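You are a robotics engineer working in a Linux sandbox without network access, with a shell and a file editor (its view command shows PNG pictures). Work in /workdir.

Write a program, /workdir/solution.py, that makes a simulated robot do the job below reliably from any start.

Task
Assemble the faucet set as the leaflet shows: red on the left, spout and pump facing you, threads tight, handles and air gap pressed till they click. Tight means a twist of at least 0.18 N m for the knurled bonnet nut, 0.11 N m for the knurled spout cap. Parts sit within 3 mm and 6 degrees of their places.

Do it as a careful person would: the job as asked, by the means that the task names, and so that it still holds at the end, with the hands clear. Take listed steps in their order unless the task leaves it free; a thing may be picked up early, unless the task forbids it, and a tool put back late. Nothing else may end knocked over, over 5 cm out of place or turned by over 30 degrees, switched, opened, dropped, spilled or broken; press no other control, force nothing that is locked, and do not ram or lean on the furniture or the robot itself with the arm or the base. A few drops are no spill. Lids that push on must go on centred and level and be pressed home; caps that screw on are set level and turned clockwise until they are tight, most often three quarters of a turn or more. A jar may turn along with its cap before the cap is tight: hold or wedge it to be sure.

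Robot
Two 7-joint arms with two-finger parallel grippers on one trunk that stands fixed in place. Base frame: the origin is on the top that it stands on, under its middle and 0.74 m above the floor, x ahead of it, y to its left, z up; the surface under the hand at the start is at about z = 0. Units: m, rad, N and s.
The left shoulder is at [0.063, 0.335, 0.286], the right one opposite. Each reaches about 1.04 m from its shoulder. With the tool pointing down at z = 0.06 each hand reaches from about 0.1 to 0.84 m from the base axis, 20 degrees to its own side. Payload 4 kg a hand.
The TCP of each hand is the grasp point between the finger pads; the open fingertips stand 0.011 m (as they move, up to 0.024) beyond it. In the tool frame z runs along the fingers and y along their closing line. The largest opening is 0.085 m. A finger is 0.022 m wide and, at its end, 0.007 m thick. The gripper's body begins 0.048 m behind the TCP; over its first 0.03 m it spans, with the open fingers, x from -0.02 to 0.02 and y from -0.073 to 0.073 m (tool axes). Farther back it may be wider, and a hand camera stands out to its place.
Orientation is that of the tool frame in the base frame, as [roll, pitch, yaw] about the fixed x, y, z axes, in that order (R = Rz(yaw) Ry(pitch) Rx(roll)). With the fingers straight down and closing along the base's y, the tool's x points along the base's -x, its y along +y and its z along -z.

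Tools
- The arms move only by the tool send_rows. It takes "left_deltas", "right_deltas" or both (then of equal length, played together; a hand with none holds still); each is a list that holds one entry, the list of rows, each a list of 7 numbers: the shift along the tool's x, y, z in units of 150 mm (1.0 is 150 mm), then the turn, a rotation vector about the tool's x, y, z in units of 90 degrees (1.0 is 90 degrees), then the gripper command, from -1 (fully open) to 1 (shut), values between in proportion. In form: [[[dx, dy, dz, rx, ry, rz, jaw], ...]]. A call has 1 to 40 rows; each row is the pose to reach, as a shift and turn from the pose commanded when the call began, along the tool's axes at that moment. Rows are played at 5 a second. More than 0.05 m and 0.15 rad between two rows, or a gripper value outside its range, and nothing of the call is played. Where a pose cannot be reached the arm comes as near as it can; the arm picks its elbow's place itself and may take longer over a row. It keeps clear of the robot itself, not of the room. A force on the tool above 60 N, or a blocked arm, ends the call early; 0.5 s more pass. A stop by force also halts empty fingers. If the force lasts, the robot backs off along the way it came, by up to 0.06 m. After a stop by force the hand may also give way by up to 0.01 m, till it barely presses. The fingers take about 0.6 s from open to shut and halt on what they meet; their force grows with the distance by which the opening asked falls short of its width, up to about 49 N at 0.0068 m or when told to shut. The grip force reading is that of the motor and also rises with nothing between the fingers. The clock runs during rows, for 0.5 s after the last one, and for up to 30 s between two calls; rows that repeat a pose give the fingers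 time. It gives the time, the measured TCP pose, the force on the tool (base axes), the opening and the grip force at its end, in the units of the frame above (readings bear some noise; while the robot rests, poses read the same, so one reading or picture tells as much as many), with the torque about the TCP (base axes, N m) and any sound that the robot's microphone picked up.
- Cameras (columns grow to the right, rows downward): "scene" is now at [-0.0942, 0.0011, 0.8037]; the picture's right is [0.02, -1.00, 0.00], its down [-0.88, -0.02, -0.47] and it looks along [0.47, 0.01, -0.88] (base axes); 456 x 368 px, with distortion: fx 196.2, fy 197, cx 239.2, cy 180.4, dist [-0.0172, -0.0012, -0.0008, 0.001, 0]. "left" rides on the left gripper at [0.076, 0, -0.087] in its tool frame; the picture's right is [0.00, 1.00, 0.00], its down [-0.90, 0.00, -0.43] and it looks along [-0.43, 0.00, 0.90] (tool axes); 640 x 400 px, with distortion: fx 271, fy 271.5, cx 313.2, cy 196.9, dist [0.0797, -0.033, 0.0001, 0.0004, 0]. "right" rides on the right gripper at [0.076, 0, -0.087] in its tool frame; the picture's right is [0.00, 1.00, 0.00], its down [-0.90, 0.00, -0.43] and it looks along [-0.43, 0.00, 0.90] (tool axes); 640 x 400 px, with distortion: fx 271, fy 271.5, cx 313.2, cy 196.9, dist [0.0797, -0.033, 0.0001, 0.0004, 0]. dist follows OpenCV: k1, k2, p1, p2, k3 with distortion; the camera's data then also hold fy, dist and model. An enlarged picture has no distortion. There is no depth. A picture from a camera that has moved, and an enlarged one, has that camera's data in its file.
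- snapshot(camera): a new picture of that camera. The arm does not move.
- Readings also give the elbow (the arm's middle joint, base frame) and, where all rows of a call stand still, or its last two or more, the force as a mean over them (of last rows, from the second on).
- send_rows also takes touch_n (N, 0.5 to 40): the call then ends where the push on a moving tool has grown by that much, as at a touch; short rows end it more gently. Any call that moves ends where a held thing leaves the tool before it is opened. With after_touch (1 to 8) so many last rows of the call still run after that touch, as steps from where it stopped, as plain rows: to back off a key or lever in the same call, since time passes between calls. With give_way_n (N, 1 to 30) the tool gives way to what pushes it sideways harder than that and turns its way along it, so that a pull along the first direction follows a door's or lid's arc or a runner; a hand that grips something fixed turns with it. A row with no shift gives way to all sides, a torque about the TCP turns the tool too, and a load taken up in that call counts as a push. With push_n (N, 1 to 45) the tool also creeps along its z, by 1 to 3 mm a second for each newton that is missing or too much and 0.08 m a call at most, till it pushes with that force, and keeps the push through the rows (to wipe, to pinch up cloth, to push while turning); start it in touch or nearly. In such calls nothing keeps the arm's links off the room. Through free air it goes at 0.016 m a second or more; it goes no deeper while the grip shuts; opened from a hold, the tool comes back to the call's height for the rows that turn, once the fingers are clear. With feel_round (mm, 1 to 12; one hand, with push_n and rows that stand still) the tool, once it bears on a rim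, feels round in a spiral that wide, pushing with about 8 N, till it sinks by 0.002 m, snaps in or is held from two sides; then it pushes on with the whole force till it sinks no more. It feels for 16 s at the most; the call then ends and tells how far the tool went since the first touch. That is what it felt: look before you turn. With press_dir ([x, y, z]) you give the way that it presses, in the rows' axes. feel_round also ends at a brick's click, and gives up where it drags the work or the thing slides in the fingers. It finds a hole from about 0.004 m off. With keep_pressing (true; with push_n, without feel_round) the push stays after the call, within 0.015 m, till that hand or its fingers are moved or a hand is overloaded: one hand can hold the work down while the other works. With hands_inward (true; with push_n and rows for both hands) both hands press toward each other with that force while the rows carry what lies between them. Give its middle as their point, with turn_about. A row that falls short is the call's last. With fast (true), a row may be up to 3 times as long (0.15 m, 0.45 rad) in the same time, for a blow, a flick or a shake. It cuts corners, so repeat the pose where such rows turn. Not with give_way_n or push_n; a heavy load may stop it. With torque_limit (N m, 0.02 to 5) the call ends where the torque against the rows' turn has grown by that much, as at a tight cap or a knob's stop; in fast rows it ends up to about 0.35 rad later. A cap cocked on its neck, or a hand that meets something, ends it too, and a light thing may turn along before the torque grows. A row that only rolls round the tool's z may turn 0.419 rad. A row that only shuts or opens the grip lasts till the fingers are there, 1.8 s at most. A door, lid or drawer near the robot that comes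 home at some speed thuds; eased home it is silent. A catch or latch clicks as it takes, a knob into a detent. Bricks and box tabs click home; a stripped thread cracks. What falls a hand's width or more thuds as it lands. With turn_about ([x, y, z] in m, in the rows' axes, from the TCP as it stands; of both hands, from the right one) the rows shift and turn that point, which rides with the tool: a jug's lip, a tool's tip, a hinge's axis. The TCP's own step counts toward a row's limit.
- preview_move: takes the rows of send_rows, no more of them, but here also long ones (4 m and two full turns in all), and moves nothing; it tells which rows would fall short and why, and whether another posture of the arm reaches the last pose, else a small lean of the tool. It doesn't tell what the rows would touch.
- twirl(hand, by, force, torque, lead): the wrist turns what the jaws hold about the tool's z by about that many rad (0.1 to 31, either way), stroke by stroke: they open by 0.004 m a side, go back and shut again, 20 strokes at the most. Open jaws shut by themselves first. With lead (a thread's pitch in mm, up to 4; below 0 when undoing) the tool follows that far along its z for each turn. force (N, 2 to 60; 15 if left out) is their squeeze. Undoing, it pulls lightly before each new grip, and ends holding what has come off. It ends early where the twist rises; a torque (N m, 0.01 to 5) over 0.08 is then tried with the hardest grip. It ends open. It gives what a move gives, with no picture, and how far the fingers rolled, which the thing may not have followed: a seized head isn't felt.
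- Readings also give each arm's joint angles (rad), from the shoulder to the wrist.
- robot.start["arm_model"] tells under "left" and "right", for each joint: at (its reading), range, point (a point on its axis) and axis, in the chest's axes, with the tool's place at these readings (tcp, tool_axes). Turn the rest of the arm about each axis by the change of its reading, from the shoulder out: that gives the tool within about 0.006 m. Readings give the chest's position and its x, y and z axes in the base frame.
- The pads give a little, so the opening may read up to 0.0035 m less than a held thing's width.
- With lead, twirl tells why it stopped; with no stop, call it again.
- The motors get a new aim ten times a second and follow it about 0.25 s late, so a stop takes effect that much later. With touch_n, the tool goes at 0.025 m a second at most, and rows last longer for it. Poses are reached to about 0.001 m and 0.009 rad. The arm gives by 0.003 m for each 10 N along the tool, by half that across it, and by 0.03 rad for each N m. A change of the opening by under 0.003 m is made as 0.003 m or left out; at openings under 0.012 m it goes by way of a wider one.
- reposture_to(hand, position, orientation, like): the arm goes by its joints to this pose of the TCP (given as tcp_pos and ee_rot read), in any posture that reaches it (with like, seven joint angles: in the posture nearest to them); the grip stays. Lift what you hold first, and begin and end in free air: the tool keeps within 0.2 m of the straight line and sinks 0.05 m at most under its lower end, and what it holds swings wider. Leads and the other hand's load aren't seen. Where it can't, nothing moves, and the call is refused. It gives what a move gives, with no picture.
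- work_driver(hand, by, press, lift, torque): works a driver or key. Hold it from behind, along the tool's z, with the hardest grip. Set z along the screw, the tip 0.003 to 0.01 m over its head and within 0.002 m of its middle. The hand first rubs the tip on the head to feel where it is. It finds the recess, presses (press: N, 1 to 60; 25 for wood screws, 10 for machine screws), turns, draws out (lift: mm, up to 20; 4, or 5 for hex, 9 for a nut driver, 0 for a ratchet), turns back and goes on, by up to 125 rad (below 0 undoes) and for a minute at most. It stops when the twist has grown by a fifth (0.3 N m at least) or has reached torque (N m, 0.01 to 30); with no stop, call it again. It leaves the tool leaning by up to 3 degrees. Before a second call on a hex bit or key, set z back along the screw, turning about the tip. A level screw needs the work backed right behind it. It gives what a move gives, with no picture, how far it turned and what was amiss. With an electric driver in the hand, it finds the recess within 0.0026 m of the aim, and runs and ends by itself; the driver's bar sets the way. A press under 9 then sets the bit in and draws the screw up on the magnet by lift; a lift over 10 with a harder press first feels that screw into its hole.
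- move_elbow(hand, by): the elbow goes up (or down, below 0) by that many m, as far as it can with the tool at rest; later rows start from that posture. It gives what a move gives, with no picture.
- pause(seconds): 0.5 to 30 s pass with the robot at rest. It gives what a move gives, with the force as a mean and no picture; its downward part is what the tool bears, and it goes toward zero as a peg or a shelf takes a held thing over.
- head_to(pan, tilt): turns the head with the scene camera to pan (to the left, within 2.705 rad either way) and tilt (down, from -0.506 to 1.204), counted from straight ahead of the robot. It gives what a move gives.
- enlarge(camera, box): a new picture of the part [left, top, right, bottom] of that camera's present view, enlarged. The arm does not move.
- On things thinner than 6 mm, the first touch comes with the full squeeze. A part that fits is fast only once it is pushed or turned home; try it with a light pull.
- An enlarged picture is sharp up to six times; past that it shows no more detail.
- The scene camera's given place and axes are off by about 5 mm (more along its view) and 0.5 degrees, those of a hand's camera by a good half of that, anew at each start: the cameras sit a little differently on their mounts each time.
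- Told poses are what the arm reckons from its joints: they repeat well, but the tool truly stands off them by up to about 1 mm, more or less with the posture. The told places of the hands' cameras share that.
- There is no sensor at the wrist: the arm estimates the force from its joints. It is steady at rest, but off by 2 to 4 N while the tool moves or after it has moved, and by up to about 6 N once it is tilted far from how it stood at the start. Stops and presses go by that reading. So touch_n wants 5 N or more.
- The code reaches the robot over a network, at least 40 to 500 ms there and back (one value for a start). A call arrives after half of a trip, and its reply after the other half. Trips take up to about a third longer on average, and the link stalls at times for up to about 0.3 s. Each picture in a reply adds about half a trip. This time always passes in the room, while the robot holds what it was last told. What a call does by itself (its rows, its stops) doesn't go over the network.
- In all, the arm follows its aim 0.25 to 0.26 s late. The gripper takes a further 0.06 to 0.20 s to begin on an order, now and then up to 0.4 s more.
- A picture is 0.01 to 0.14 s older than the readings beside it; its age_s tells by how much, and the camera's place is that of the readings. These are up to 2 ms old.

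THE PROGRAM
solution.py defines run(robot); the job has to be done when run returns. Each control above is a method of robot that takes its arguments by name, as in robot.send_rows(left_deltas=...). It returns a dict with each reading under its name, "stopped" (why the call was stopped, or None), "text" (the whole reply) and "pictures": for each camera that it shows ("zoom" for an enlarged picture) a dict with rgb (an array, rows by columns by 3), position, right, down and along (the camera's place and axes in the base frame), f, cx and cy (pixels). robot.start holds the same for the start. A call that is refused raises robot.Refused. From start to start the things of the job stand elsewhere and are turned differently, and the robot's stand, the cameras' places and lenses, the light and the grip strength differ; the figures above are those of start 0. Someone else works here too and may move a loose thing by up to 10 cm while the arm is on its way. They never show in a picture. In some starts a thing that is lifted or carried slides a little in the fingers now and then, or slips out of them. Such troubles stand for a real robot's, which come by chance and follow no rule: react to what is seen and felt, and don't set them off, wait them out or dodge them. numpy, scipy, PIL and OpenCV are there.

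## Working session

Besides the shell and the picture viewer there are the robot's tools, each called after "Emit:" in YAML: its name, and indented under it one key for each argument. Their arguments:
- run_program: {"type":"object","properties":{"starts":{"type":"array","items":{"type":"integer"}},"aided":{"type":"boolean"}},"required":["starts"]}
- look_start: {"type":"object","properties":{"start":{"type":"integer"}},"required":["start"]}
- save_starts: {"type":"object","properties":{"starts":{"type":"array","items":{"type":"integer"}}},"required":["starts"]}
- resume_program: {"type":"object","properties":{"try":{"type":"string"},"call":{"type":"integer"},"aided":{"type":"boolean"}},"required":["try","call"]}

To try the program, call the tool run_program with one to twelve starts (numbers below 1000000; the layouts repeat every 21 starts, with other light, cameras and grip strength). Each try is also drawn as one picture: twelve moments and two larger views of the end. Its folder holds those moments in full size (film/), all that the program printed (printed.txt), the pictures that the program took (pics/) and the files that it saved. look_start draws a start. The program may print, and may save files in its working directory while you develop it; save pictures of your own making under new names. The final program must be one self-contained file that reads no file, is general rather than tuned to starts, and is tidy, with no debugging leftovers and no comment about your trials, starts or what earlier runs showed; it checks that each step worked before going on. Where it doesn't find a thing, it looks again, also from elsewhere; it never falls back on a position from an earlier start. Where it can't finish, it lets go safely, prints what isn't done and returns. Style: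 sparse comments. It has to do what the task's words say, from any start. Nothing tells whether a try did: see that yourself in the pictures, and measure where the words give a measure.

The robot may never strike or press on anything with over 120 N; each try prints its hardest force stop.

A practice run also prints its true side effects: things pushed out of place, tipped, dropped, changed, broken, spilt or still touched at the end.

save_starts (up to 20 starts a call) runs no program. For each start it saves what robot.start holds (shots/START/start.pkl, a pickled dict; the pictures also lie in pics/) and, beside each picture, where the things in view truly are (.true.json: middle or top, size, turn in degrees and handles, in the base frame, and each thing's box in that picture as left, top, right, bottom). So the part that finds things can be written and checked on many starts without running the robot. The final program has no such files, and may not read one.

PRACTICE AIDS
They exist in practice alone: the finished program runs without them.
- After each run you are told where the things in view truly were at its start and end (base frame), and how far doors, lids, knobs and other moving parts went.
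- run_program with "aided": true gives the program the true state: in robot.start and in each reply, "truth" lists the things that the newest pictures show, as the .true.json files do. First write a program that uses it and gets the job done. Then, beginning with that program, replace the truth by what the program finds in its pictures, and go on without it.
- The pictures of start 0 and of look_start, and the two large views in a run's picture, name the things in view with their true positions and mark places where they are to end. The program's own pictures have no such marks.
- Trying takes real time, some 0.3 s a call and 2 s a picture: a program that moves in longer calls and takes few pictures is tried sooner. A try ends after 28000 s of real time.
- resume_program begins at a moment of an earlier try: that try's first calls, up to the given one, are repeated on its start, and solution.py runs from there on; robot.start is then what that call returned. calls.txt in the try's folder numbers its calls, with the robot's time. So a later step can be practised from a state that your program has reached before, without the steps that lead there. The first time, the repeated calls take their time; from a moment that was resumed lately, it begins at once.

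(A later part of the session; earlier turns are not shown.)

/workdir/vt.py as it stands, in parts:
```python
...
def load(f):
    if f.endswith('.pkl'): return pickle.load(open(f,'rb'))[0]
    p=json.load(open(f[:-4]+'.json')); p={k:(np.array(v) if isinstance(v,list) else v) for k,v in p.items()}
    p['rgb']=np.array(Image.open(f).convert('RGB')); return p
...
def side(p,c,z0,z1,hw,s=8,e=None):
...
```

View /workdir/tmp/m.png

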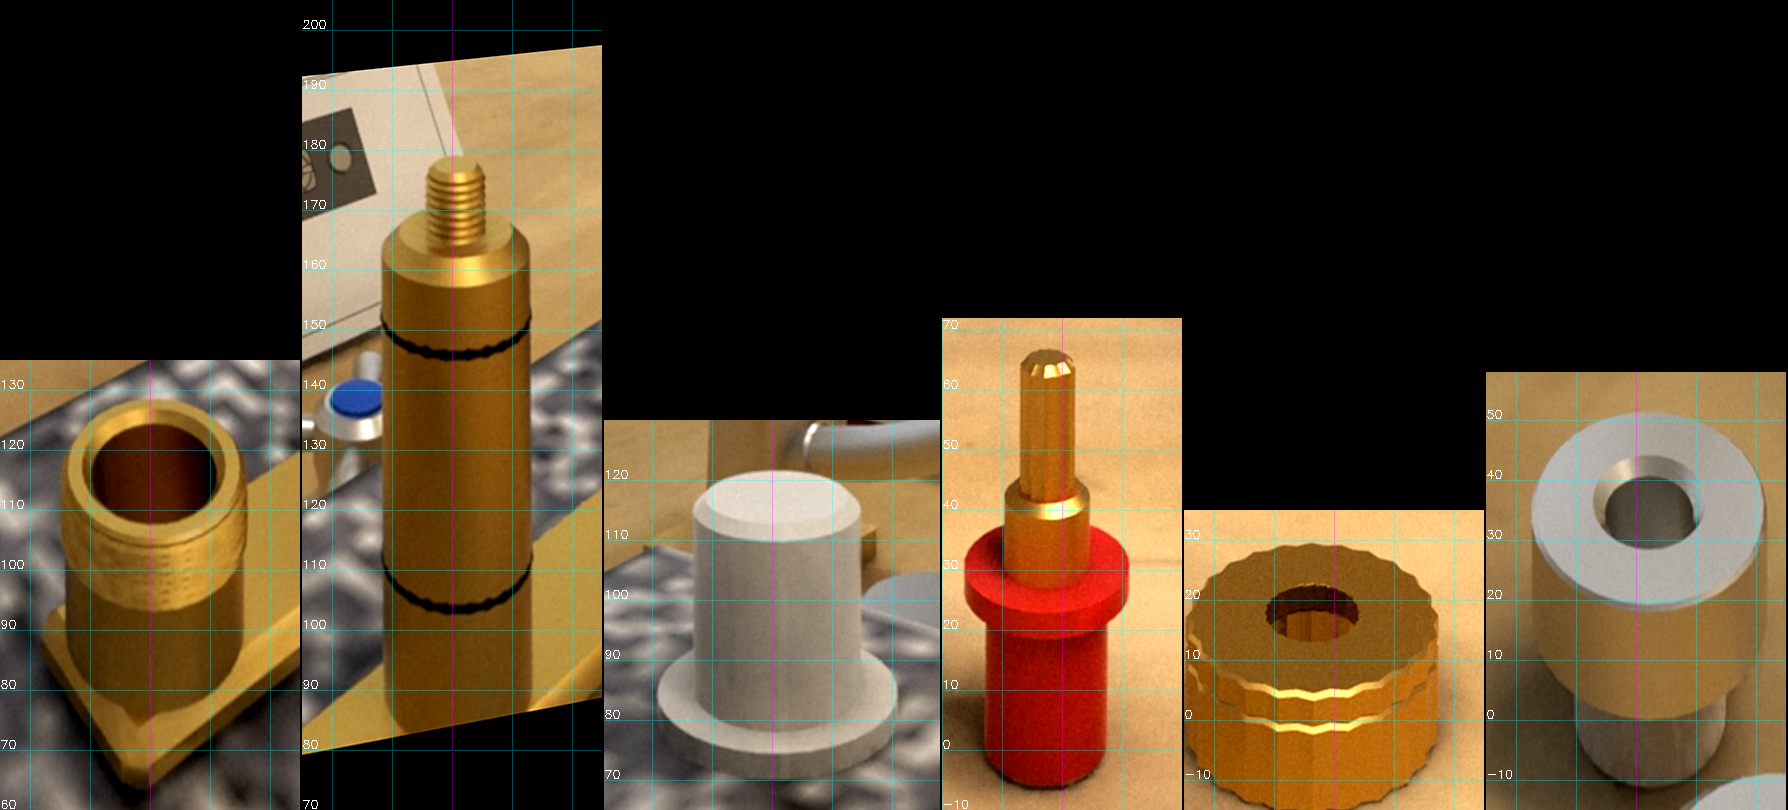

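View /workdir/tmp/m2.png

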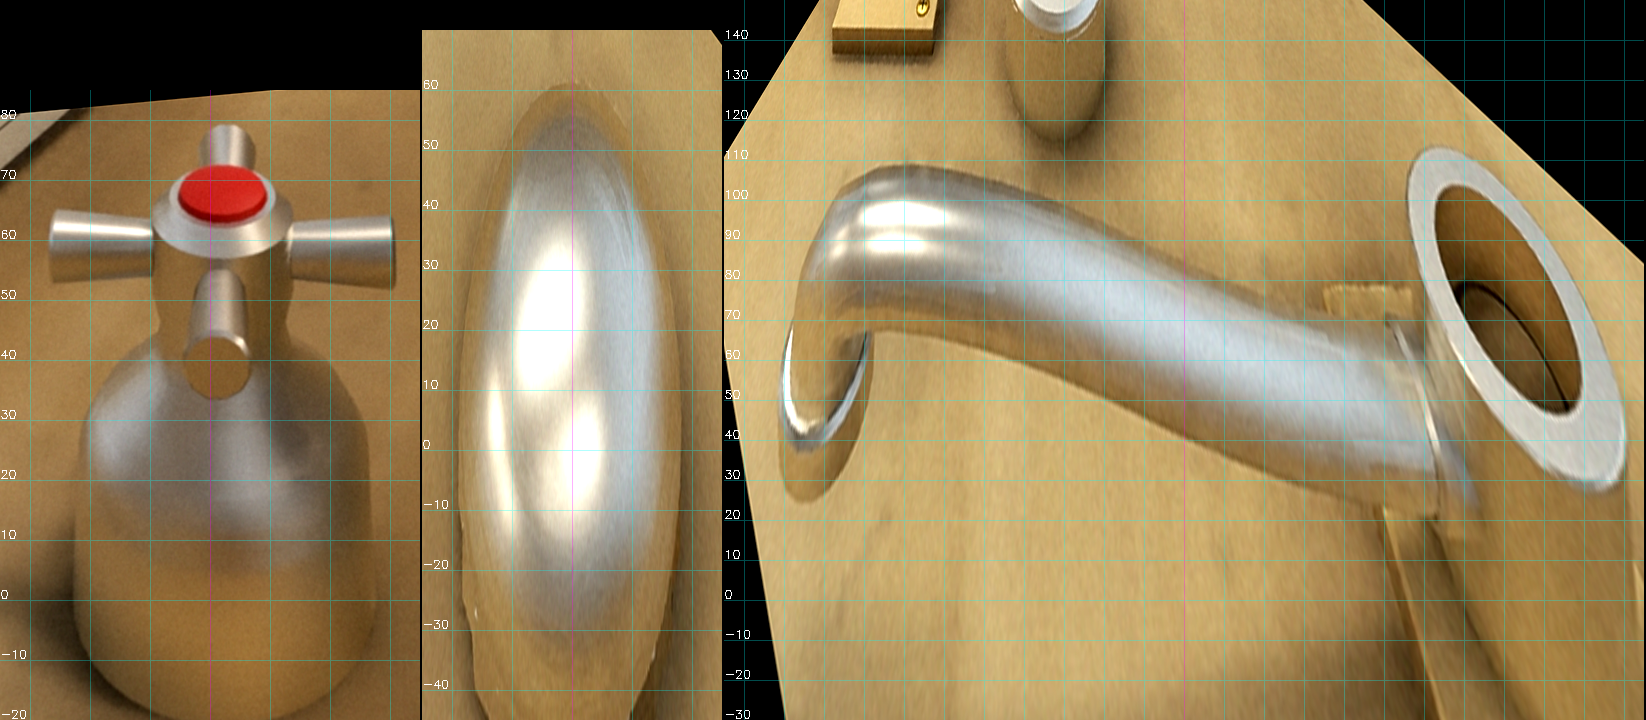

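```bash
cd /workdir
python3 - <<'EOF'
import pickle,numpy as np,json,cv2
from PIL import Image
from scipy.spatial.transform import Rotation as Rot
np.set_printoptions(precision=3,suppress=True,linewidth=200)
for s in (0,1,7):
  d=pickle.load(open(f'shots/{s}/start.pkl','rb'))
  for n in ('left','right'):
    m=d['arm_model'][n]; P=np.array(m['point']);A=np.array(m['axis']);R=np.eye(3);t=np.zeros(3);PP=[];AA=[]
    for i in range(7):
        PP.append(R@P[i]+t);AA.append(R@A[i])
        Q=Rot.from_rotvec(-m['at'][i]*A[i]).as_matrix(); t=t+R@(P[i]-Q@P[i]); R=R@Q
    if s<2: print(s,n,'\n',np.array(PP).T,'\n',np.array(AA).T,R@m['tcp']+t,(R@np.array(m['tool_axes']).T).ravel())
for s in range(21):
  d=pickle.load(open(f'shots/{s}/start.pkl','rb')); p=d['pictures']
  print(s,d['left_tcp_pos'],d['right_tcp_pos'],np.array(d['left_joint angles']).round(1),np.array(d['right_joint angles']).round(1),d['chest position'][2],d['head pan, tilt'],p['scene']['f'],p['left']['f'],p['scene']['rgb'].shape[:2])
# median top view in fixture frame
acc=[]
for s in range(21):
  p=pickle.load(open(f'shots/{s}/start.pkl','rb'))['pictures']['scene']
  sp=[t for c in ('scene','right','left') for t in json.load(open(f'shots/{s}/pics/000_{c}.true.json'))['things'] if t['name']=='swivel spout'][0]['centre']
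  o=np.array([sp[0]-0.071,sp[1]+0.385,0])
  y,x=np.meshgrid(np.arange(0.75,-0.75,-0.001),np.arange(0.5,-0.45,-0.001))
  X=np.stack([x,y,0*x],-1)+o-p['position']; z=X@p['along'];a=X@p['right']/z;b=X@p['down']/z;r2=a*a+b*b;k=1+p['dist'][0]*r2+p['dist'][1]*r2*r2
  acc.append(cv2.remap(p['rgb'],(p['cx']+p['f']*a*k).astype('f4'),(p['cy']+p['fy']*b*k).astype('f4'),cv2.INTER_CUBIC))
Image.fromarray(np.median(acc,0).astype('u1')).save('tmp/m.png')
EOF
```

```text
0 left 
 [[ 0.06   0.06   0.06   0.06   0.06   0.06   0.06 ]
 [ 0.33   0.335  0.342  0.335  0.329  0.329  0.329]
 [-0.128  0.     0.21   0.421  0.629  0.735  0.903]] 
 [[ 0. -0.  0. -0. -0. -0.  0.]
 [ 0.  1.  0.  1.  0.  1.  0.]
 [-1.  0.  1. -0.  1. -0.  1.]] [0.06  0.329 1.045] [-1.  0.  0. -0. -1.  0. -0.  0.  1.]
0 right 
 [[ 0.06   0.06   0.06   0.06   0.06   0.06   0.06 ]
 [-0.33  -0.335 -0.342 -0.335 -0.329 -0.329 -0.329]
 [-0.128 -0.     0.21   0.421  0.629  0.735  0.903]] 
 [[ 0.  0.  0. -0.  0.  0. -0.]
 [ 0.  1. -0.  1.  0.  1.  0.]
 [ 1.  0. -1.  0. -1.  0. -1.]] [ 0.06  -0.329  1.045] [-1. -0.  0.  0. -1. -0.  0. -0.  1.]
1 left 
 [[ 0.06   0.06   0.06   0.06   0.06   0.06   0.06 ]
 [ 0.33   0.335  0.342  0.335  0.329  0.329  0.329]
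 [-0.128  0.     0.21   0.421  0.629  0.735  0.902]] 
 [[ 0. -0. -0. -0. -0. -0.  0.]
 [ 0.  1.  0.  1. -0.  1. -0.]
 [-1.  0.  1.  0.  1.  0.  1.]] [0.06  0.329 1.045] [-1. -0.  0.  0. -1. -0.  0. -0.  1.]
1 right 
 [[ 0.06   0.06   0.06   0.06   0.06   0.06   0.06 ]
 [-0.33  -0.335 -0.342 -0.335 -0.329 -0.329 -0.329]
 [-0.128  0.     0.21   0.421  0.629  0.735  0.903]] 
 [[ 0. -0.  0. -0. -0. -0.  0.]
 [ 0.  1.  0.  1.  0.  1.  0.]
 [ 1.  0. -1.  0. -1.  0. -1.]] [ 0.06  -0.329  1.045] [-1.  0. -0. -0. -1. -0. -0. -0.  1.]
0 [0.3496, 0.1376, 0.4391] [0.4176, -0.1923, 0.3643] [ 0.6  0.1 -0.   1.3  0.   1.7  2.6] [-0.3  0.3 -0.8  1.5  0.2  1.5  2.6] 0.2858 [0.017, 1.086] 196.2 271.0 (368, 456)
1 [0.3595, 0.1131, 0.4205] [0.353, -0.1298, 0.4579] [ 0.5  0.1 -0.1  1.3  0.   1.7  2.5] [ 0.6  0.1 -0.   1.3  0.   1.8  2.5] 0.2857 [-0.059, 1.028] 232.4 271.0 (368, 456)
2 [0.4592, 0.0322, 0.4238] [0.3001, -0.227, 0.4458] [ 0.6  0.5 -0.1  0.9  0.   1.8  2.5] [ 1.2 -0.2  0.6  1.5  0.1  1.7  2.6] 0.2859 [-0.056, 1.112] 255.5 271.0 (368, 456)
3 [0.4068, 0.214, 0.3535] [0.3618, -0.1039, 0.4476] [-0.3  0.2 -0.7  1.6  0.1  1.4  2.7] [ 0.6  0.2 -0.1  1.2  0.   1.7  2.5] 0.2857 [0.223, 1.201] 235.6 271.0 (368, 456)
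4 [0.5404, 0.0527, 0.3487] [0.2967, -0.2311, 0.4336] [ 0.4  0.6 -0.3  0.9  0.2  1.7  2.5] [ 1.5 -0.2  0.8  1.6  0.2  1.7  2.5] 0.2859 [-0.141, 1.054] 254.1 271.0 (368, 456)
5 [0.3732, 0.0486, 0.4449] [0.3821, -0.2572, 0.3797] [ 0.7  0.3 -0.   1.1  0.   1.8  2.4] [ 2.1 -0.5  1.3  1.6  0.5  1.7  2.3] 0.2859 [-0.03, 1.059] 200.2 271.0 (368, 456)
6 [0.355, 0.1234, 0.3666] [0.3299, -0.1812, 0.4528] [ 0.2  0.1 -0.5  1.5  0.1  1.5  2.5] [ 0.5 -0.   0.   1.4  0.   1.7  2.6] 0.2858 [0.141, 1.091] 236.0 271.0 (368, 456)
7 [0.4598, 0.0156, 0.4016] [0.4218, -0.4101, 0.3632] [ 0.6  0.5 -0.   0.9  0.   1.7  2.5] [ 0.8  0.2  1.3  1.6 -0.2  1.5 -2.6] 0.2858 [-0.03, 1.07] 196.7 271.0 (368, 456)
8 [0.3211, 0.3288, 0.4404] [0.376, 0.0135, 0.4462] [ 1.4 -0.3  0.9  1.6  0.3  1.8  2.7] [ 0.9  0.4  0.1  0.9 -0.   1.8  2.3] 0.2859 [0.398, 0.976] 210.5 271.0 (368, 456)
9 [0.3431, 0.1554, 0.4291] [0.4195, -0.1886, 0.3676] [ 0.2  0.1 -0.3  1.4  0.   1.7  2.6] [-0.4  0.3 -1.   1.4  0.3  1.5  2.5] 0.2859 [0.243, 1.201] 211.5 271.0 (368, 456)
10 [0.4556, 0.0634, 0.4008] [0.3382, -0.3115, 0.4243] [ 0.4  0.4 -0.3  1.   0.1  1.7  2.5] [ 1.9 -0.5  1.   1.6  0.5  1.8  2.3] 0.2857 [-0.026, 1.192] 234.4 271.0 (368, 456)
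11 [0.3674, 0.0801, 0.4264] [0.3247, -0.1891, 0.3974] [ 0.6  0.2 -0.1  1.2  0.   1.7  2.4] [ 0.5 -0.   0.1  1.6  0.   1.6  2.7] 0.2857 [-0.103, 1.098] 235.1 271.0 (368, 456)
12 [0.3519, 0.1324, 0.4161] [0.3393, -0.1635, 0.4234] [ 0.3  0.1 -0.4  1.4  0.   1.6  2.5] [ 0.3  0.  -0.2  1.5  0.   1.7  2.6] 0.286 [-0.061, 1.028] 228.1 271.0 (368, 456)
13 [0.4066, 0.2151, 0.3581] [0.3454, -0.1496, 0.4454] [-0.1  0.2 -0.6  1.5  0.1  1.5  2.7] [ 0.6  0.1 -0.   1.3  0.   1.7  2.6] 0.2857 [0.024, 1.035] 198.9 271.0 (368, 456)
14 [0.3242, 0.3261, 0.4207] [0.3715, 0.0615, 0.3297] [ 1.6 -0.4  1.   1.6  0.4  1.8  2.6] [ 0.9  0.5 -0.   1.2  0.   1.5  2.2] 0.2857 [0.281, 1.035] 243.2 271.0 (368, 456)
15 [0.4582, -0.0427, 0.3713] [0.3307, -0.4314, 0.4486] [ 0.8  0.6  0.2  0.8 -0.1  1.7  2.5] [-0.5 -0.  -0.1  1.4 -0.   1.7 -2.8] 0.2859 [-0.239, 1.096] 210.6 271.0 (368, 456)
16 [0.3175, 0.2001, 0.4376] [0.4256, -0.1735, 0.3762] [ 0.5 -0.1  0.1  1.5  0.   1.7  2.7] [-0.1  0.2 -0.6  1.4  0.1  1.5  2.6] 0.2859 [0.127, 1.1] 193.4 271.0 (368, 456)
17 [0.4602, 0.0121, 0.3952] [0.2781, -0.2533, 0.4561] [ 0.6  0.5 -0.1  0.9  0.1  1.7  2.4] [ 1.3 -0.3  0.6  1.6  0.2  1.8  2.5] 0.2858 [-0.169, 1.136] 235.0 271.0 (368, 456)
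18 [0.3232, 0.4368, 0.4499] [0.3723, 0.0539, 0.3576] [-0.7 -0.1 -0.2  1.5 -0.   1.7 -2.7] [ 0.9  0.4  0.1  1.1 -0.   1.6  2.3] 0.2859 [0.37, 1.182] 234.9 271.0 (368, 456)
19 [0.4583, -0.0371, 0.4138] [0.3346, -0.3159, 0.3638] [ 0.7  0.6 -0.3  0.7  0.2  1.9  2.3] [ 1.8 -0.6  1.   1.8  0.5  1.6  2.4] 0.2859 [-0.23, 1.08] 203.1 271.0 (368, 456)
20 [0.3446, 0.1507, 0.4354] [0.3587, -0.1123, 0.3758] [ 0.5  0.1 -0.   1.4  0.   1.7  2.6] [ 0.3  0.2 -0.4  1.5  0.1  1.5  2.4] 0.2857 [0.157, 1.028] 215.3 271.0 (368, 456)
```

View /workdir/tmp/m.png

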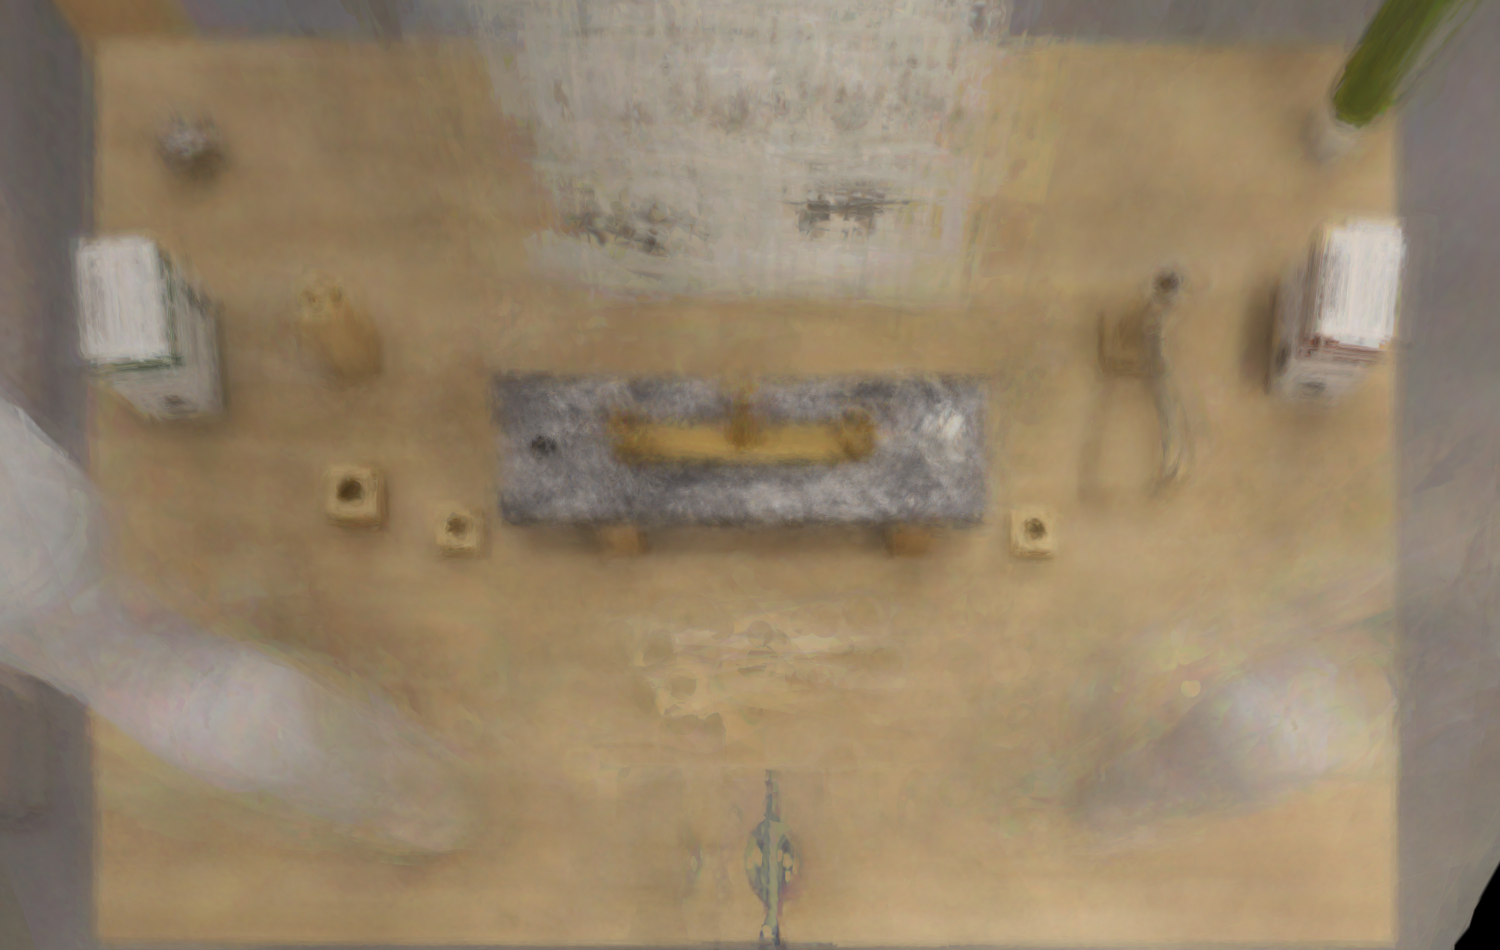

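```bash
cd /workdir
mkdir -p src dev && cat > src/10_geom.py <<'EOF'
"""Assembles the kitchen faucet set in the order of its leaflet."""
import itertools

import cv2
import numpy as np
from scipy import ndimage
from scipy.optimize import least_squares
from scipy.spatial import cKDTree
from scipy.spatial.transform import Rotation

MM = 0.001
DEG = np.pi / 180
EX, EY, EZ = np.eye(3)


class Trouble(Exception):
    """A step did not work out and may be tried again."""


class Lost(Trouble):
    """The part is no longer in the fingers."""


# ---------------------------------------------------------------- poses

def unit(v):
    return v / np.maximum(np.linalg.norm(v, axis=-1, keepdims=True), 1e-12)


def wrap(a, period=2 * np.pi):
    return (a + period / 2) % period - period / 2


def pose(p=(0, 0, 0), R=np.eye(3)):
    T = np.eye(4)
    T[:3, :3], T[:3, 3] = R, p
    return T


def shift(x=0.0, y=0.0, z=0.0):
    return pose((x, y, z))


def turn(axis, angle=1.0):
    return pose(R=cv2.Rodrigues(np.asarray(axis, float) * angle)[0])


def inv(T):
    return pose(-T[:3, 3] @ T[:3, :3], T[:3, :3].T)


def apply(T, points):
    return np.asarray(points) @ T[:3, :3].T + T[:3, 3]


def rotvec(T):
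    return Rotation.from_matrix(T[:3, :3]).as_rotvec()


def about(point, T):
    return pose(point) @ T @ pose(-np.asarray(point))


def gap(A, B):
    D = inv(A) @ B
    return np.linalg.norm(D[:3, 3]), np.linalg.norm(rotvec(D))


def blend(A, B, t):
    D = inv(A) @ B
    return A @ pose(D[:3, 3] * t) @ turn(rotvec(D), t)


def yaw_of(T):
    return np.arctan2(T[1, 0], T[0, 0])


def lean_of(T):
    return np.arccos(np.clip(T[2, 2], -1, 1))


def downward(yaw=0.0, tilt=0.0):
    """Fingers down, the camera toward yaw; tilt leans the wrist to the camera's side."""
    return turn(EZ, yaw) @ turn(EY, tilt) @ turn(EX, np.pi)


EOF
cat > src/40_arm.py <<'EOF'
# ---------------------------------------------------------------- arms

OPEN = 0.085


def tip_reach(width):
    """How far the fingertips stand beyond the TCP at this opening."""
    return np.sqrt(0.0575 ** 2 - (width / 2 - 0.0055) ** 2) - 0.033


def spin(axis, angles):
    return Rotation.from_rotvec(np.multiply.outer(angles, axis)).as_matrix()


def zyz(R):
    """Both sets of z-y-z angles of each rotation."""
    a = np.stack([np.arctan2(R[:, 1, 2], R[:, 0, 2]), np.arccos(np.clip(R[:, 2, 2], -1, 1)),
                  np.arctan2(R[:, 2, 1], -R[:, 2, 0])], -1)
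    return a, wrap(a * [1, -1, 1] + [np.pi, 0, np.pi])


class Linkage:
    """The arm as a ball joint, a hinge and a ball joint."""
    SWIVELS = np.linspace(-1.2, 1.2, 13) + 0.01

    def __init__(self, model, chest):
        T, points, axes = pose(), [], []
        for point, axis, at in zip(model['point'], model['axis'], model['at']):
            points.append(apply(T, point))
            axes.append(T[:3, :3] @ axis)
            T = T @ about(point, turn(axis, -at))
        self.signs = np.sign(np.sum(axes, 1))
        self.shoulder = np.array([*points[0][:2], points[1][2]]) + chest
        self.lengths = np.diff([points[1][2], points[3][2], points[5][2], apply(T, model['tcp'])[2]])
        self.flange = T[:3, :3] @ np.transpose(model['tool_axes'])
        self.low, self.high = np.transpose(model['range'])

    def forward(self, q):
        """The tool's pose, and the places of shoulder, elbow and wrist."""
        R, points = np.eye(3), [self.shoulder]
        for i, angle in enumerate(q * self.signs):
            R = R @ turn(EY if i % 2 else EZ, angle)[:3, :3]
            if i % 2:
                points.append(points[-1] + R[:, 2] * self.lengths[i // 2])
        return pose(points[3], R @ self.flange), np.array(points[:3])

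    def inverse(self, T, near=None, pull=0.1):
        """The easiest posture for a pose and its strain, or None."""
        upper, fore, hand = self.lengths
        reach = T[:3, 3] - hand * T[:3, 2] - self.shoulder
        d = np.linalg.norm(reach)
        bend = np.arccos(np.clip((d * d - upper ** 2 - fore ** 2) / (2 * upper * fore), -1, 1))
        if not 0.3 < bend < self.high[3] - 0.06:
            return None, np.inf
        u = reach / d
        up = unit(EZ - u[2] * u)
        along = (d * d + upper ** 2 - fore ** 2) / (2 * d)
        out = np.outer(np.cos(self.SWIVELS), up) + np.outer(np.sin(self.SWIVELS), np.cross(u, up))
        z = (along * u + np.sqrt(upper ** 2 - along ** 2) * out) / upper
        y = np.cross(out, u)
        arm = np.stack([np.cross(y, z), y, z], -1)
        wrist = zyz((arm @ turn(EY, bend)[:3, :3]).transpose(0, 2, 1) @ T[:3, :3] @ self.flange.T)[0]
        q = np.vstack([np.column_stack([s, np.full(len(s), bend), wrist]) for s in zyz(arm)]) * self.signs
        room = np.minimum(q - self.low, self.high - q)
        strain = 4 * (np.maximum(0.5 - room, 0) ** 2).sum(1) + np.tile(self.SWIVELS ** 2, 2)
        strain += 0.1 * q[:, 2] ** 2 + 4 * np.maximum(0.5 - q[:, 5], 0) ** 2
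        strain[np.delete(room, 3, 1).min(1) < 0.08] = np.inf
        best = np.argmin(strain if near is None else strain + pull * ((q - near) ** 2).sum(1))
        return (q[best], strain[best]) if np.isfinite(strain[best]) else (None, np.inf)


EOF
cat > dev/t1.py <<'EOF'
import time
np.set_printoptions(precision=4, suppress=True, linewidth=200)
def extra(d):
    return ' | '.join(l for l in d['text'].split('\n') if not l.startswith(('time_s', 'left_', 'right_', 'chest', 'head pan')))
def run(robot):
    s = robot.start
    K = {n: Linkage(s['arm_model'][n], np.array(s['chest position'])) for n in ('left', 'right')}
    def meas(d, n): return pose(d[n + '_tcp_pos'], Rotation.from_euler('xyz', d[n + '_ee_rot']).as_matrix())
    st = {'d': s}
    def err(tag, n, T):
        d = st['d']; M = meas(d, n)
        print(tag, ((M[:3, 3] - T[:3, 3]) * 1000).round(1), (rotvec(M @ inv(T)) * 1000).round(0), d[n + '_wrist_force'], d['time_s'], extra(d)[:200])
    def jump(n, T):
        q, c = K[n].inverse(T, np.array(st['d'][n + '_joint angles']))
        st['d'] = d = robot.reposture_to(hand=n, position=T[:3, 3].tolist(), orientation=Rotation.from_matrix(T[:3, :3]).as_euler('xyz').tolist(), like=q.tolist())
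        print('q', q.round(2), np.array(d[n + '_joint angles']).round(2), round(c, 2), gap(K[n].forward(np.array(d[n + '_joint angles']))[0], T))
        err('jump', n, T)
    def rows(n, A, B, k=1, hold=0, jaw=-1):
        D = inv(A) @ B; r = np.r_[D[:3, 3] / 0.15, rotvec(D) / (np.pi / 2)]
        st['d'] = robot.send_rows(**{n + '_deltas': [[[*map(float, r * min(1, i / k)), jaw] for i in range(1, k + 1 + hold)]]})
    t0 = time.time()
    jump('right', shift(0.4, -0.35, 0.35) @ downward(0))
    for T in (shift(0.365, 0.1, 0.3) @ downward(0), shift(0.45, 0.4, 0.3) @ downward(1.0), shift(0.2, 0.0, 0.25) @ downward(-0.5)):
        jump('left', T)
        st['d'] = robot.pause(seconds=1); err('pause', 'left', T)
        for i in range(3):
            rows('left', meas(st['d'], 'left'), T); err('corr', 'left', T)
        B = shift(z=-0.05) @ T
        rows('left', T, B, 3); err('down', 'left', B)
        for i in range(2):
            rows('left', meas(st['d'], 'left'), B); err('corr', 'left', B)
        for i in range(3):
            B2 = shift(z=-0.01) @ B; rows('left', B, B2, 2); B = B2; err('down', 'left', B)
    print('real', time.time() - t0)
    jump('left', shift(0.4, 0.15, 0.3) @ downward(np.pi / 2))
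    jump('right', shift(0.42, -0.12, 0.3) @ downward(-np.pi / 2, 1.3))
    for jaw in (-1, 0.05, 1):
        rows('left', pose(), pose(), jaw=jaw)
        robot.enlarge(camera='right', box=[120, 0, 520, 200]); print(meas(st['d'], 'left')[:3, 3], st['d']['left_grip_width'], st['d']['left_finger_force'])
    jump('left', shift(0.4, 0.15, 0.3) @ downward(0))
    robot.enlarge(camera='right', box=[120, 0, 520, 200])
    jump('left', shift(0.4, 0.15, 0.22) @ downward(0))
    robot.enlarge(camera='right', box=[120, 0, 520, 200])
    jump('left', shift(0.4, 0.15, 0.22) @ downward(np.pi / 2))
    rows('left', pose(), pose(), jaw=0.05)
    robot.enlarge(camera='right', box=[120, 0, 520, 200])
    robot.enlarge(camera='left', box=[0, 0, 640, 400])
    robot.enlarge(camera='left', box=[220, 100, 420, 300])
    print('real', time.time() - t0)
EOF
cat > build.sh <<'EOF'
#!/bin/bash
cd /workdir; cat src/*.py "$@" > solution.py; python3 -m py_compile solution.py
EOF
chmod +x build.sh; ./build.sh dev/t1.py
```

```text
(no output)
```

Emit:
run_program:
  starts: [1]

```text
start 1: the program ran to its end; ended at 98 s after 51 calls; force stops 0; side effects: none; picture: runs/006_start1/film.png
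truly, at the start (base frame, m): hot cartridge middle [0.414, 0.336, 0.032], turned -65.0 degrees; cold cartridge middle [0.268, -0.172, 0.032], turned -87.0 degrees; deck plate middle [0.157, 0.154, 0.01], turned -103.0 degrees; swivel spout middle [0.436, -0.385, 0.056], turned -90.0 degrees; soap pump collar middle [0.584, 0.285, 0.018], turned -73.0 degrees; soap pump middle [0.47, 0.385, 0.058], turned -90.0 degrees; knurled bonnet nut middle [0.239, 0.414, 0.009], turned 8.0 degrees; hot faucet handle middle [0.504, 0.2, 0.034], turned 112.0 degrees; knurled bonnet nut middle [0.196, -0.319, 0.009], turned 86.0 degrees; cold faucet handle middle [0.468, -0.067, 0.034], turned 132.0 degrees; knurled spout cap middle [0.326, -0.494, 0.012], turned 78.0 degrees; air gap cap middle [0.57, 0.409, 0.009], turned 177.0 degrees; air gap cover middle [0.405, -0.305, 0.023], turned -61.0 degrees
truly, at the end (base frame, m): hot cartridge middle [0.414, 0.336, 0.032], turned -65.0 degrees; cold cartridge middle [0.268, -0.172, 0.032], turned -87.0 degrees; deck plate middle [0.157, 0.154, 0.01], turned -103.0 degrees; swivel spout middle [0.436, -0.385, 0.056], turned -90.0 degrees; soap pump collar middle [0.584, 0.285, 0.018], turned -73.0 degrees; soap pump middle [0.47, 0.385, 0.058], turned -90.0 degrees; knurled bonnet nut middle [0.239, 0.414, 0.009], turned 8.0 degrees; hot faucet handle middle [0.504, 0.2, 0.034], turned 112.0 degrees; knurled bonnet nut middle [0.196, -0.319, 0.009], turned 86.0 degrees; cold faucet handle middle [0.468, -0.067, 0.034], turned 132.0 degrees; knurled spout cap middle [0.326, -0.494, 0.012], turned 78.0 degrees; air gap cap middle [0.57, 0.409, 0.009], turned 177.0 degrees; air gap cover middle [0.405, -0.305, 0.023], turned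 -61.0 degrees; leaflet middle [0.682, -0.03, 0.133], turned -95.0 degrees
at64(0.004349659660512824))
jump [-0.8  0.3  0.4] [-1. -4.  3.] [-3.5, -0.5, -0.6] 52.0 
pause [-0.4  0.4  0.3] [-2. -3.  4.] [-3.5, -0.5, -0.5] 53.9 
corr [ 0.7 -0.3 -0.7] [ 1.  5. -4.] [-1.4, -0.5, 1.4] 55.0 left joints allow a turn about the tool's z of: [3.84, -2.443]
corr [-0.6 -0.2  0.5] [-1. -4. -5.] [-1.3, 0.7, 1.0] 56.1 left joints allow a turn about the tool's z of: [3.84, -2.443]
corr [-0.5 -0.1  0.2] [ 0. -3.  5.] [-1.3, 0.5, 0.4] 57.2 left joints allow a turn about the tool's z of: [3.84, -2.443]
down [0.1 0.3 0. ] [4. 0. 4.] [-1.0, 1.6, 1.3] 58.7 left joints allow a turn about the tool's z of: [5.061, -3.142]
corr [0.1 0.3 0. ] [ 1. -1.  4.] [-1.4, 0.6, 1.8] 59.8 left joints allow a turn about the tool's z of: [5.061, -2.618]
corr [ 0.4 -0.7 -0.1] [-7. -1. -4.] [-1.7, 0.4, 0.1] 60.9 left joints allow a turn about the tool's z of: [5.061, -2.618]
down [-0.1  0.2 -0.2] [-7. -1. -4.] [-1.6, 1.0, 0.2] 62.2 left joints allow a turn about the tool's z of: [5.061, -3.142]
down [ 0.3 -0.5 -0.2] [-7. -1. -4.] [-2.0, -1.2, 0.3] 63.5 left joints allow a turn about the tool's z of: [5.061, -3.316]
down [ 0.2 -0.4 -0.4] [-7. -1. -4.] [-1.5, 1.5, -0.7] 64.9 left joints allow a turn about the tool's z of: [5.061, -3.316]
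real 39.438371896743774
q [ 0.52  0.2   0.04  1.66 -0.01  1.28 -2.05] [ 0.53  0.2   0.05  1.66 -0.01  1.28 -2.05] 0.0 (np.float64(0.001202802070958362), np.float64(0.004183384272421703))
jump [-0.2  0.3  0.3] [ 0. -4.  2.] [-1.2, 1.5, -0.8] 70.1 
q [-0.25  0.52 -0.02  2.08 -1.22  1.45 -0.53] [-0.27  0.52 -0.03  2.08 -1.22  1.45 -0.53] 0.01 (np.float64(0.0012820646316050567), np.float64(0.003315893445873192))
jump [ 0.  -0.3  0.2] [ 2.  2. -1.] [-2.5, 0.4, 2.2] 74.7 
[0.3999 0.1503 0.2998] 0.0851 0.2
[0.3999 0.1503 0.2998] 0.0407 0.1
[0.3999 0.1503 0.2998] 0.0 33.2
q [ 0.52  0.2   0.04  1.66 -0.01  1.28 -0.48] [ 0.52  0.2   0.04  1.66 -0.01  1.28 -0.48] 0.0 (np.float64(0.0011941226055476551), np.float64(0.003765455826583369))
jump [-0.1 -0.4 -0.6] [-1. -2.  4.] [-0.6, 0.5, 1.9] 86.2 
q [ 0.51  0.28  0.03  1.83 -0.01  1.03 -0.48] [ 0.51  0.28  0.03  1.84 -0.01  1.03 -0.48] 0.0 (np.float64(0.001598424885214128), np.float64(0.0035710078991316257))
jump [-0.6  0.  -0.8] [1. 0. 5.] [-1.7, 0.0, 2.0] 88.7 
q [ 0.51  0.28  0.03  1.83 -0.01  1.03 -2.05] [ 0.55  0.27  0.08  1.83 -0.03  1.03 -2.02] 0.0 (np.float64(0.0012182690268824432), np.float64(0.0038046050300450255))
jump [-0.1  0.   0.2] [-2. -1. -2.] [-0.6, 1.0, 0.2] 94.8 
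real 64.4569501876831
```

```bash
cd /workdir; D=$(ls -d runs/* | tail -1); sed 's/joints allow a turn.*//' $D/printed.txt | cut -c1-200; ls $D/pics | grep png; cat $(ls $D/pics/*zoom.json | tail -3)
```

```text
q [-0.15  0.07 -0.1   1.65  0.01  1.42  0.05] [-0.05  0.07  0.02  1.65 -0.    1.42  0.07] 0.0 (np.float64(0.0021224866301675633), np.float64(0.0037668438364395363))
jump [0.3 0.  0.5] [ 4. -2.  3.] [-1.2, 0.6, -0.4] 8.1 
q [ 0.68  0.19  0.04  1.67 -0.01  1.28 -0.64] [ 0.66  0.19  0.02  1.67 -0.    1.28 -0.64] 0.0 (np.float64(0.0014445662507390055), np.float64(0.0028666519165751756))
jump [ 0.2 -0.1 -0.3] [ 1.  2. -0.] [-0.3, 0.6, 0.6] 18.2 
pause [ 0.2 -0.1 -0.3] [ 1.  2. -0.] [-0.4, 0.5, 0.6] 20.2 
corr [ 0.2  0.  -0.4] [ 1.  2. -0.] [-0.3, 0.4, 0.5] 21.4 left 
corr [ 0.1 -0.1  0.5] [ 1.  2. -0.] [-1.2, 1.0, 1.5] 22.5 left 
corr [-0.4 -0.1  0.4] [-2. -7. -0.] [-1.5, 0.9, 1.0] 23.6 left 
down [-0.2 -0.1 -0.6] [ 0. -7.  0.] [-1.2, 0.4, 1.3] 25.1 left 
corr [-0.1  0.2  0.5] [0. 0. 0.] [-1.1, 1.3, 0.7] 26.2 left 
corr [-0.1  0.1  0.4] [ 0.  2. -0.] [-0.2, 1.2, -0.7] 27.4 left 
down [0.  0.1 0.1] [ 0.  2. -0.] [-1.9, 0.3, 2.2] 28.7 left 
down [-0.1  0.1  0.2] [ 0.  2. -0.] [-2.2, 1.1, 1.2] 30.0 left 
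down [0.3 0.2 0.3] [ 0.  2. -0.] [-1.4, 0.0, -0.8] 31.3 left 
q [-0.15  0.23  0.03  1.62 -0.01  1.29 -0.81] [-0.13  0.23  0.06  1.62 -0.02  1.3  -0.8 ] 0.0 (np.float64(0.0012904956608554494), np.float64(0.005706506843864041))
jump [-0.2 -0.2  0.5] [-5.  2.  0.] [-1.6, 1.1, 1.6] 34.6 
pause [ 0.  -0.6  0.3] [-3.  4. -0.] [-1.5, 1.1, 1.6] 36.5 
corr [0.  0.3 0.3] [ 5. -5. -2.] [-2.1, -1.3, 1.0] 37.6 left 
corr [-0.2  0.4 -0.5] [-3.  4. -0.] [-1.5, -1.6, 0.9] 38.7 left 
corr [ 0.1 -0.7  0.2] [ 4. -7. -2.] [-1.3, 2.1, -1.0] 39.9 left 
down [ 0.5 -0.3 -0.2] [ 5. -5. -0.] [-1.2, 0.6, 0.0] 41.4 left 
corr [ 0.5 -0.3  0.3] [-5.  2.  0.] [-2.1, 0.1, 1.1] 42.5 left 
corr [-0.7  0.8  0. ] [-3.  4. -0.] [-0.9, 0.3, -0.9] 43.6 left 
down [-0.2  0.9 -0.3] [-3.  4. -0.] [-0.9, 1.3, -0.4] 44.9 left 
down [-0.1  0.9 -0.1] [-3.  4. -0.] [-0.1, 0.4, 1.2] 46.2 left 
down [-0.6  1.  -0.3] [-3.  4. -0.] [-1.8, 1.1, 0.3] 47.5 left 
q [ 1.21  0.18  0.04  1.85 -0.01  1.11 -0.66] [ 1.18  0.18  0.    1.85  0.    1.11 -0.67] 0.0 (np.float64(0.0006172428180778043), np.float64(0.004349659660512824))
jump [-0.8  0.3  0.4] [-1. -4.  3.] [-3.5, -0.5, -0.6] 52.0 
pause [-0.4  0.4  0.3] [-2. -3.  4.] [-3.5, -0.5, -0.5] 53.9 
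corr [ 0.7 -0.3 -0.7] [ 1.  5. -4.] [-1.4, -0.5, 1.4] 55.0 left 
corr [-0.6 -0.2  0.5] [-1. -4. -5.] [-1.3, 0.7, 1.0] 56.1 left 
corr [-0.5 -0.1  0.2] [ 0. -3.  5.] [-1.3, 0.5, 0.4] 57.2 left 
down [0.1 0.3 0. ] [4. 0. 4.] [-1.0, 1.6, 1.3] 58.7 left 
corr [0.1 0.3 0. ] [ 1. -1.  4.] [-1.4, 0.6, 1.8] 59.8 left 
corr [ 0.4 -0.7 -0.1] [-7. -1. -4.] [-1.7, 0.4, 0.1] 60.9 left 
down [-0.1  0.2 -0.2] [-7. -1. -4.] [-1.6, 1.0, 0.2] 62.2 left 
down [ 0.3 -0.5 -0.2] [-7. -1. -4.] [-2.0, -1.2, 0.3] 63.5 left 
down [ 0.2 -0.4 -0.4] [-7. -1. -4.] [-1.5, 1.5, -0.7] 64.9 left 
real 39.438371896743774
q [ 0.52  0.2   0.04  1.66 -0.01  1.28 -2.05] [ 0.53  0.2   0.05  1.66 -0.01  1.28 -2.05] 0.0 (np.float64(0.001202802070958362), np.float64(0.004183384272421703))
jump [-0.2  0.3  0.3] [ 0. -4.  2.] [-1.2, 1.5, -0.8] 70.1 
q [-0.25  0.52 -0.02  2.08 -1.22  1.45 -0.53] [-0.27  0.52 -0.03  2.08 -1.22  1.45 -0.53] 0.01 (np.float64(0.0012820646316050567), np.float64(0.003315893445873192))
jump [ 0.  -0.3  0.2] [ 2.  2. -1.] [-2.5, 0.4, 2.2] 74.7 
[0.3999 0.1503 0.2998] 0.0851 0.2
[0.3999 0.1503 0.2998] 0.0407 0.1
[0.3999 0.1503 0.2998] 0.0 33.2
q [ 0.52  0.2   0.04  1.66 -0.01  1.28 -0.48] [ 0.52  0.2   0.04  1.66 -0.01  1.28 -0.48] 0.0 (np.float64(0.0011941226055476551), np.float64(0.003765455826583369))
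jump [-0.1 -0.4 -0.6] [-1. -2.  4.] [-0.6, 0.5, 1.9] 86.2 
q [ 0.51  0.28  0.03  1.83 -0.01  1.03 -0.48] [ 0.51  0.28  0.03  1.84 -0.01  1.03 -0.48] 0.0 (np.float64(0.001598424885214128), np.float64(0.0035710078991316257))
jump [-0.6  0.  -0.8] [1. 0. 5.] [-1.7, 0.0, 2.0] 88.7 
q [ 0.51  0.28  0.03  1.83 -0.01  1.03 -2.05] [ 0.55  0.27  0.08  1.83 -0.03  1.03 -2.02] 0.0 (np.float64(0.0012182690268824432), np.float64(0.0038046050300450255))
jump [-0.1  0.   0.2] [-2. -1. -2.] [-0.6, 1.0, 0.2] 94.8 
real 64.4569501876831
000_left.png
000_right.png
000_scene.png
050_zoom.png
052_zoom.png
054_zoom.png
057_zoom.png
059_zoom.png
063_zoom.png
064_zoom.png
065_zoom.png
{"position": [0.4188, -0.2231, 0.2487], "right": [-1.0, -0.0002, 0.0015], "down": [0.0015, -0.1747, 0.9846], "along": [0.0001, 0.9846, 0.1747], "f": 447.5, "cx": 309.7, "cy": 324.8, "age_s": 0.027}{"position": [0.4005, 0.2266, 0.3066], "right": [1.0, -0.0029, -0.0005], "down": [-0.0023, -0.902, 0.4318], "along": [-0.0017, -0.4318, -0.902], "f": 278.0, "cx": 314.4, "cy": 195.3, "age_s": 0.026}{"position": [0.4005, 0.2266, 0.3066], "right": [1.0, -0.0029, -0.0005], "down": [-0.0023, -0.902, 0.4318], "along": [-0.0017, -0.4318, -0.902], "f": 544.2, "cx": 306.7, "cy": 192.3, "age_s": 0.033}
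```

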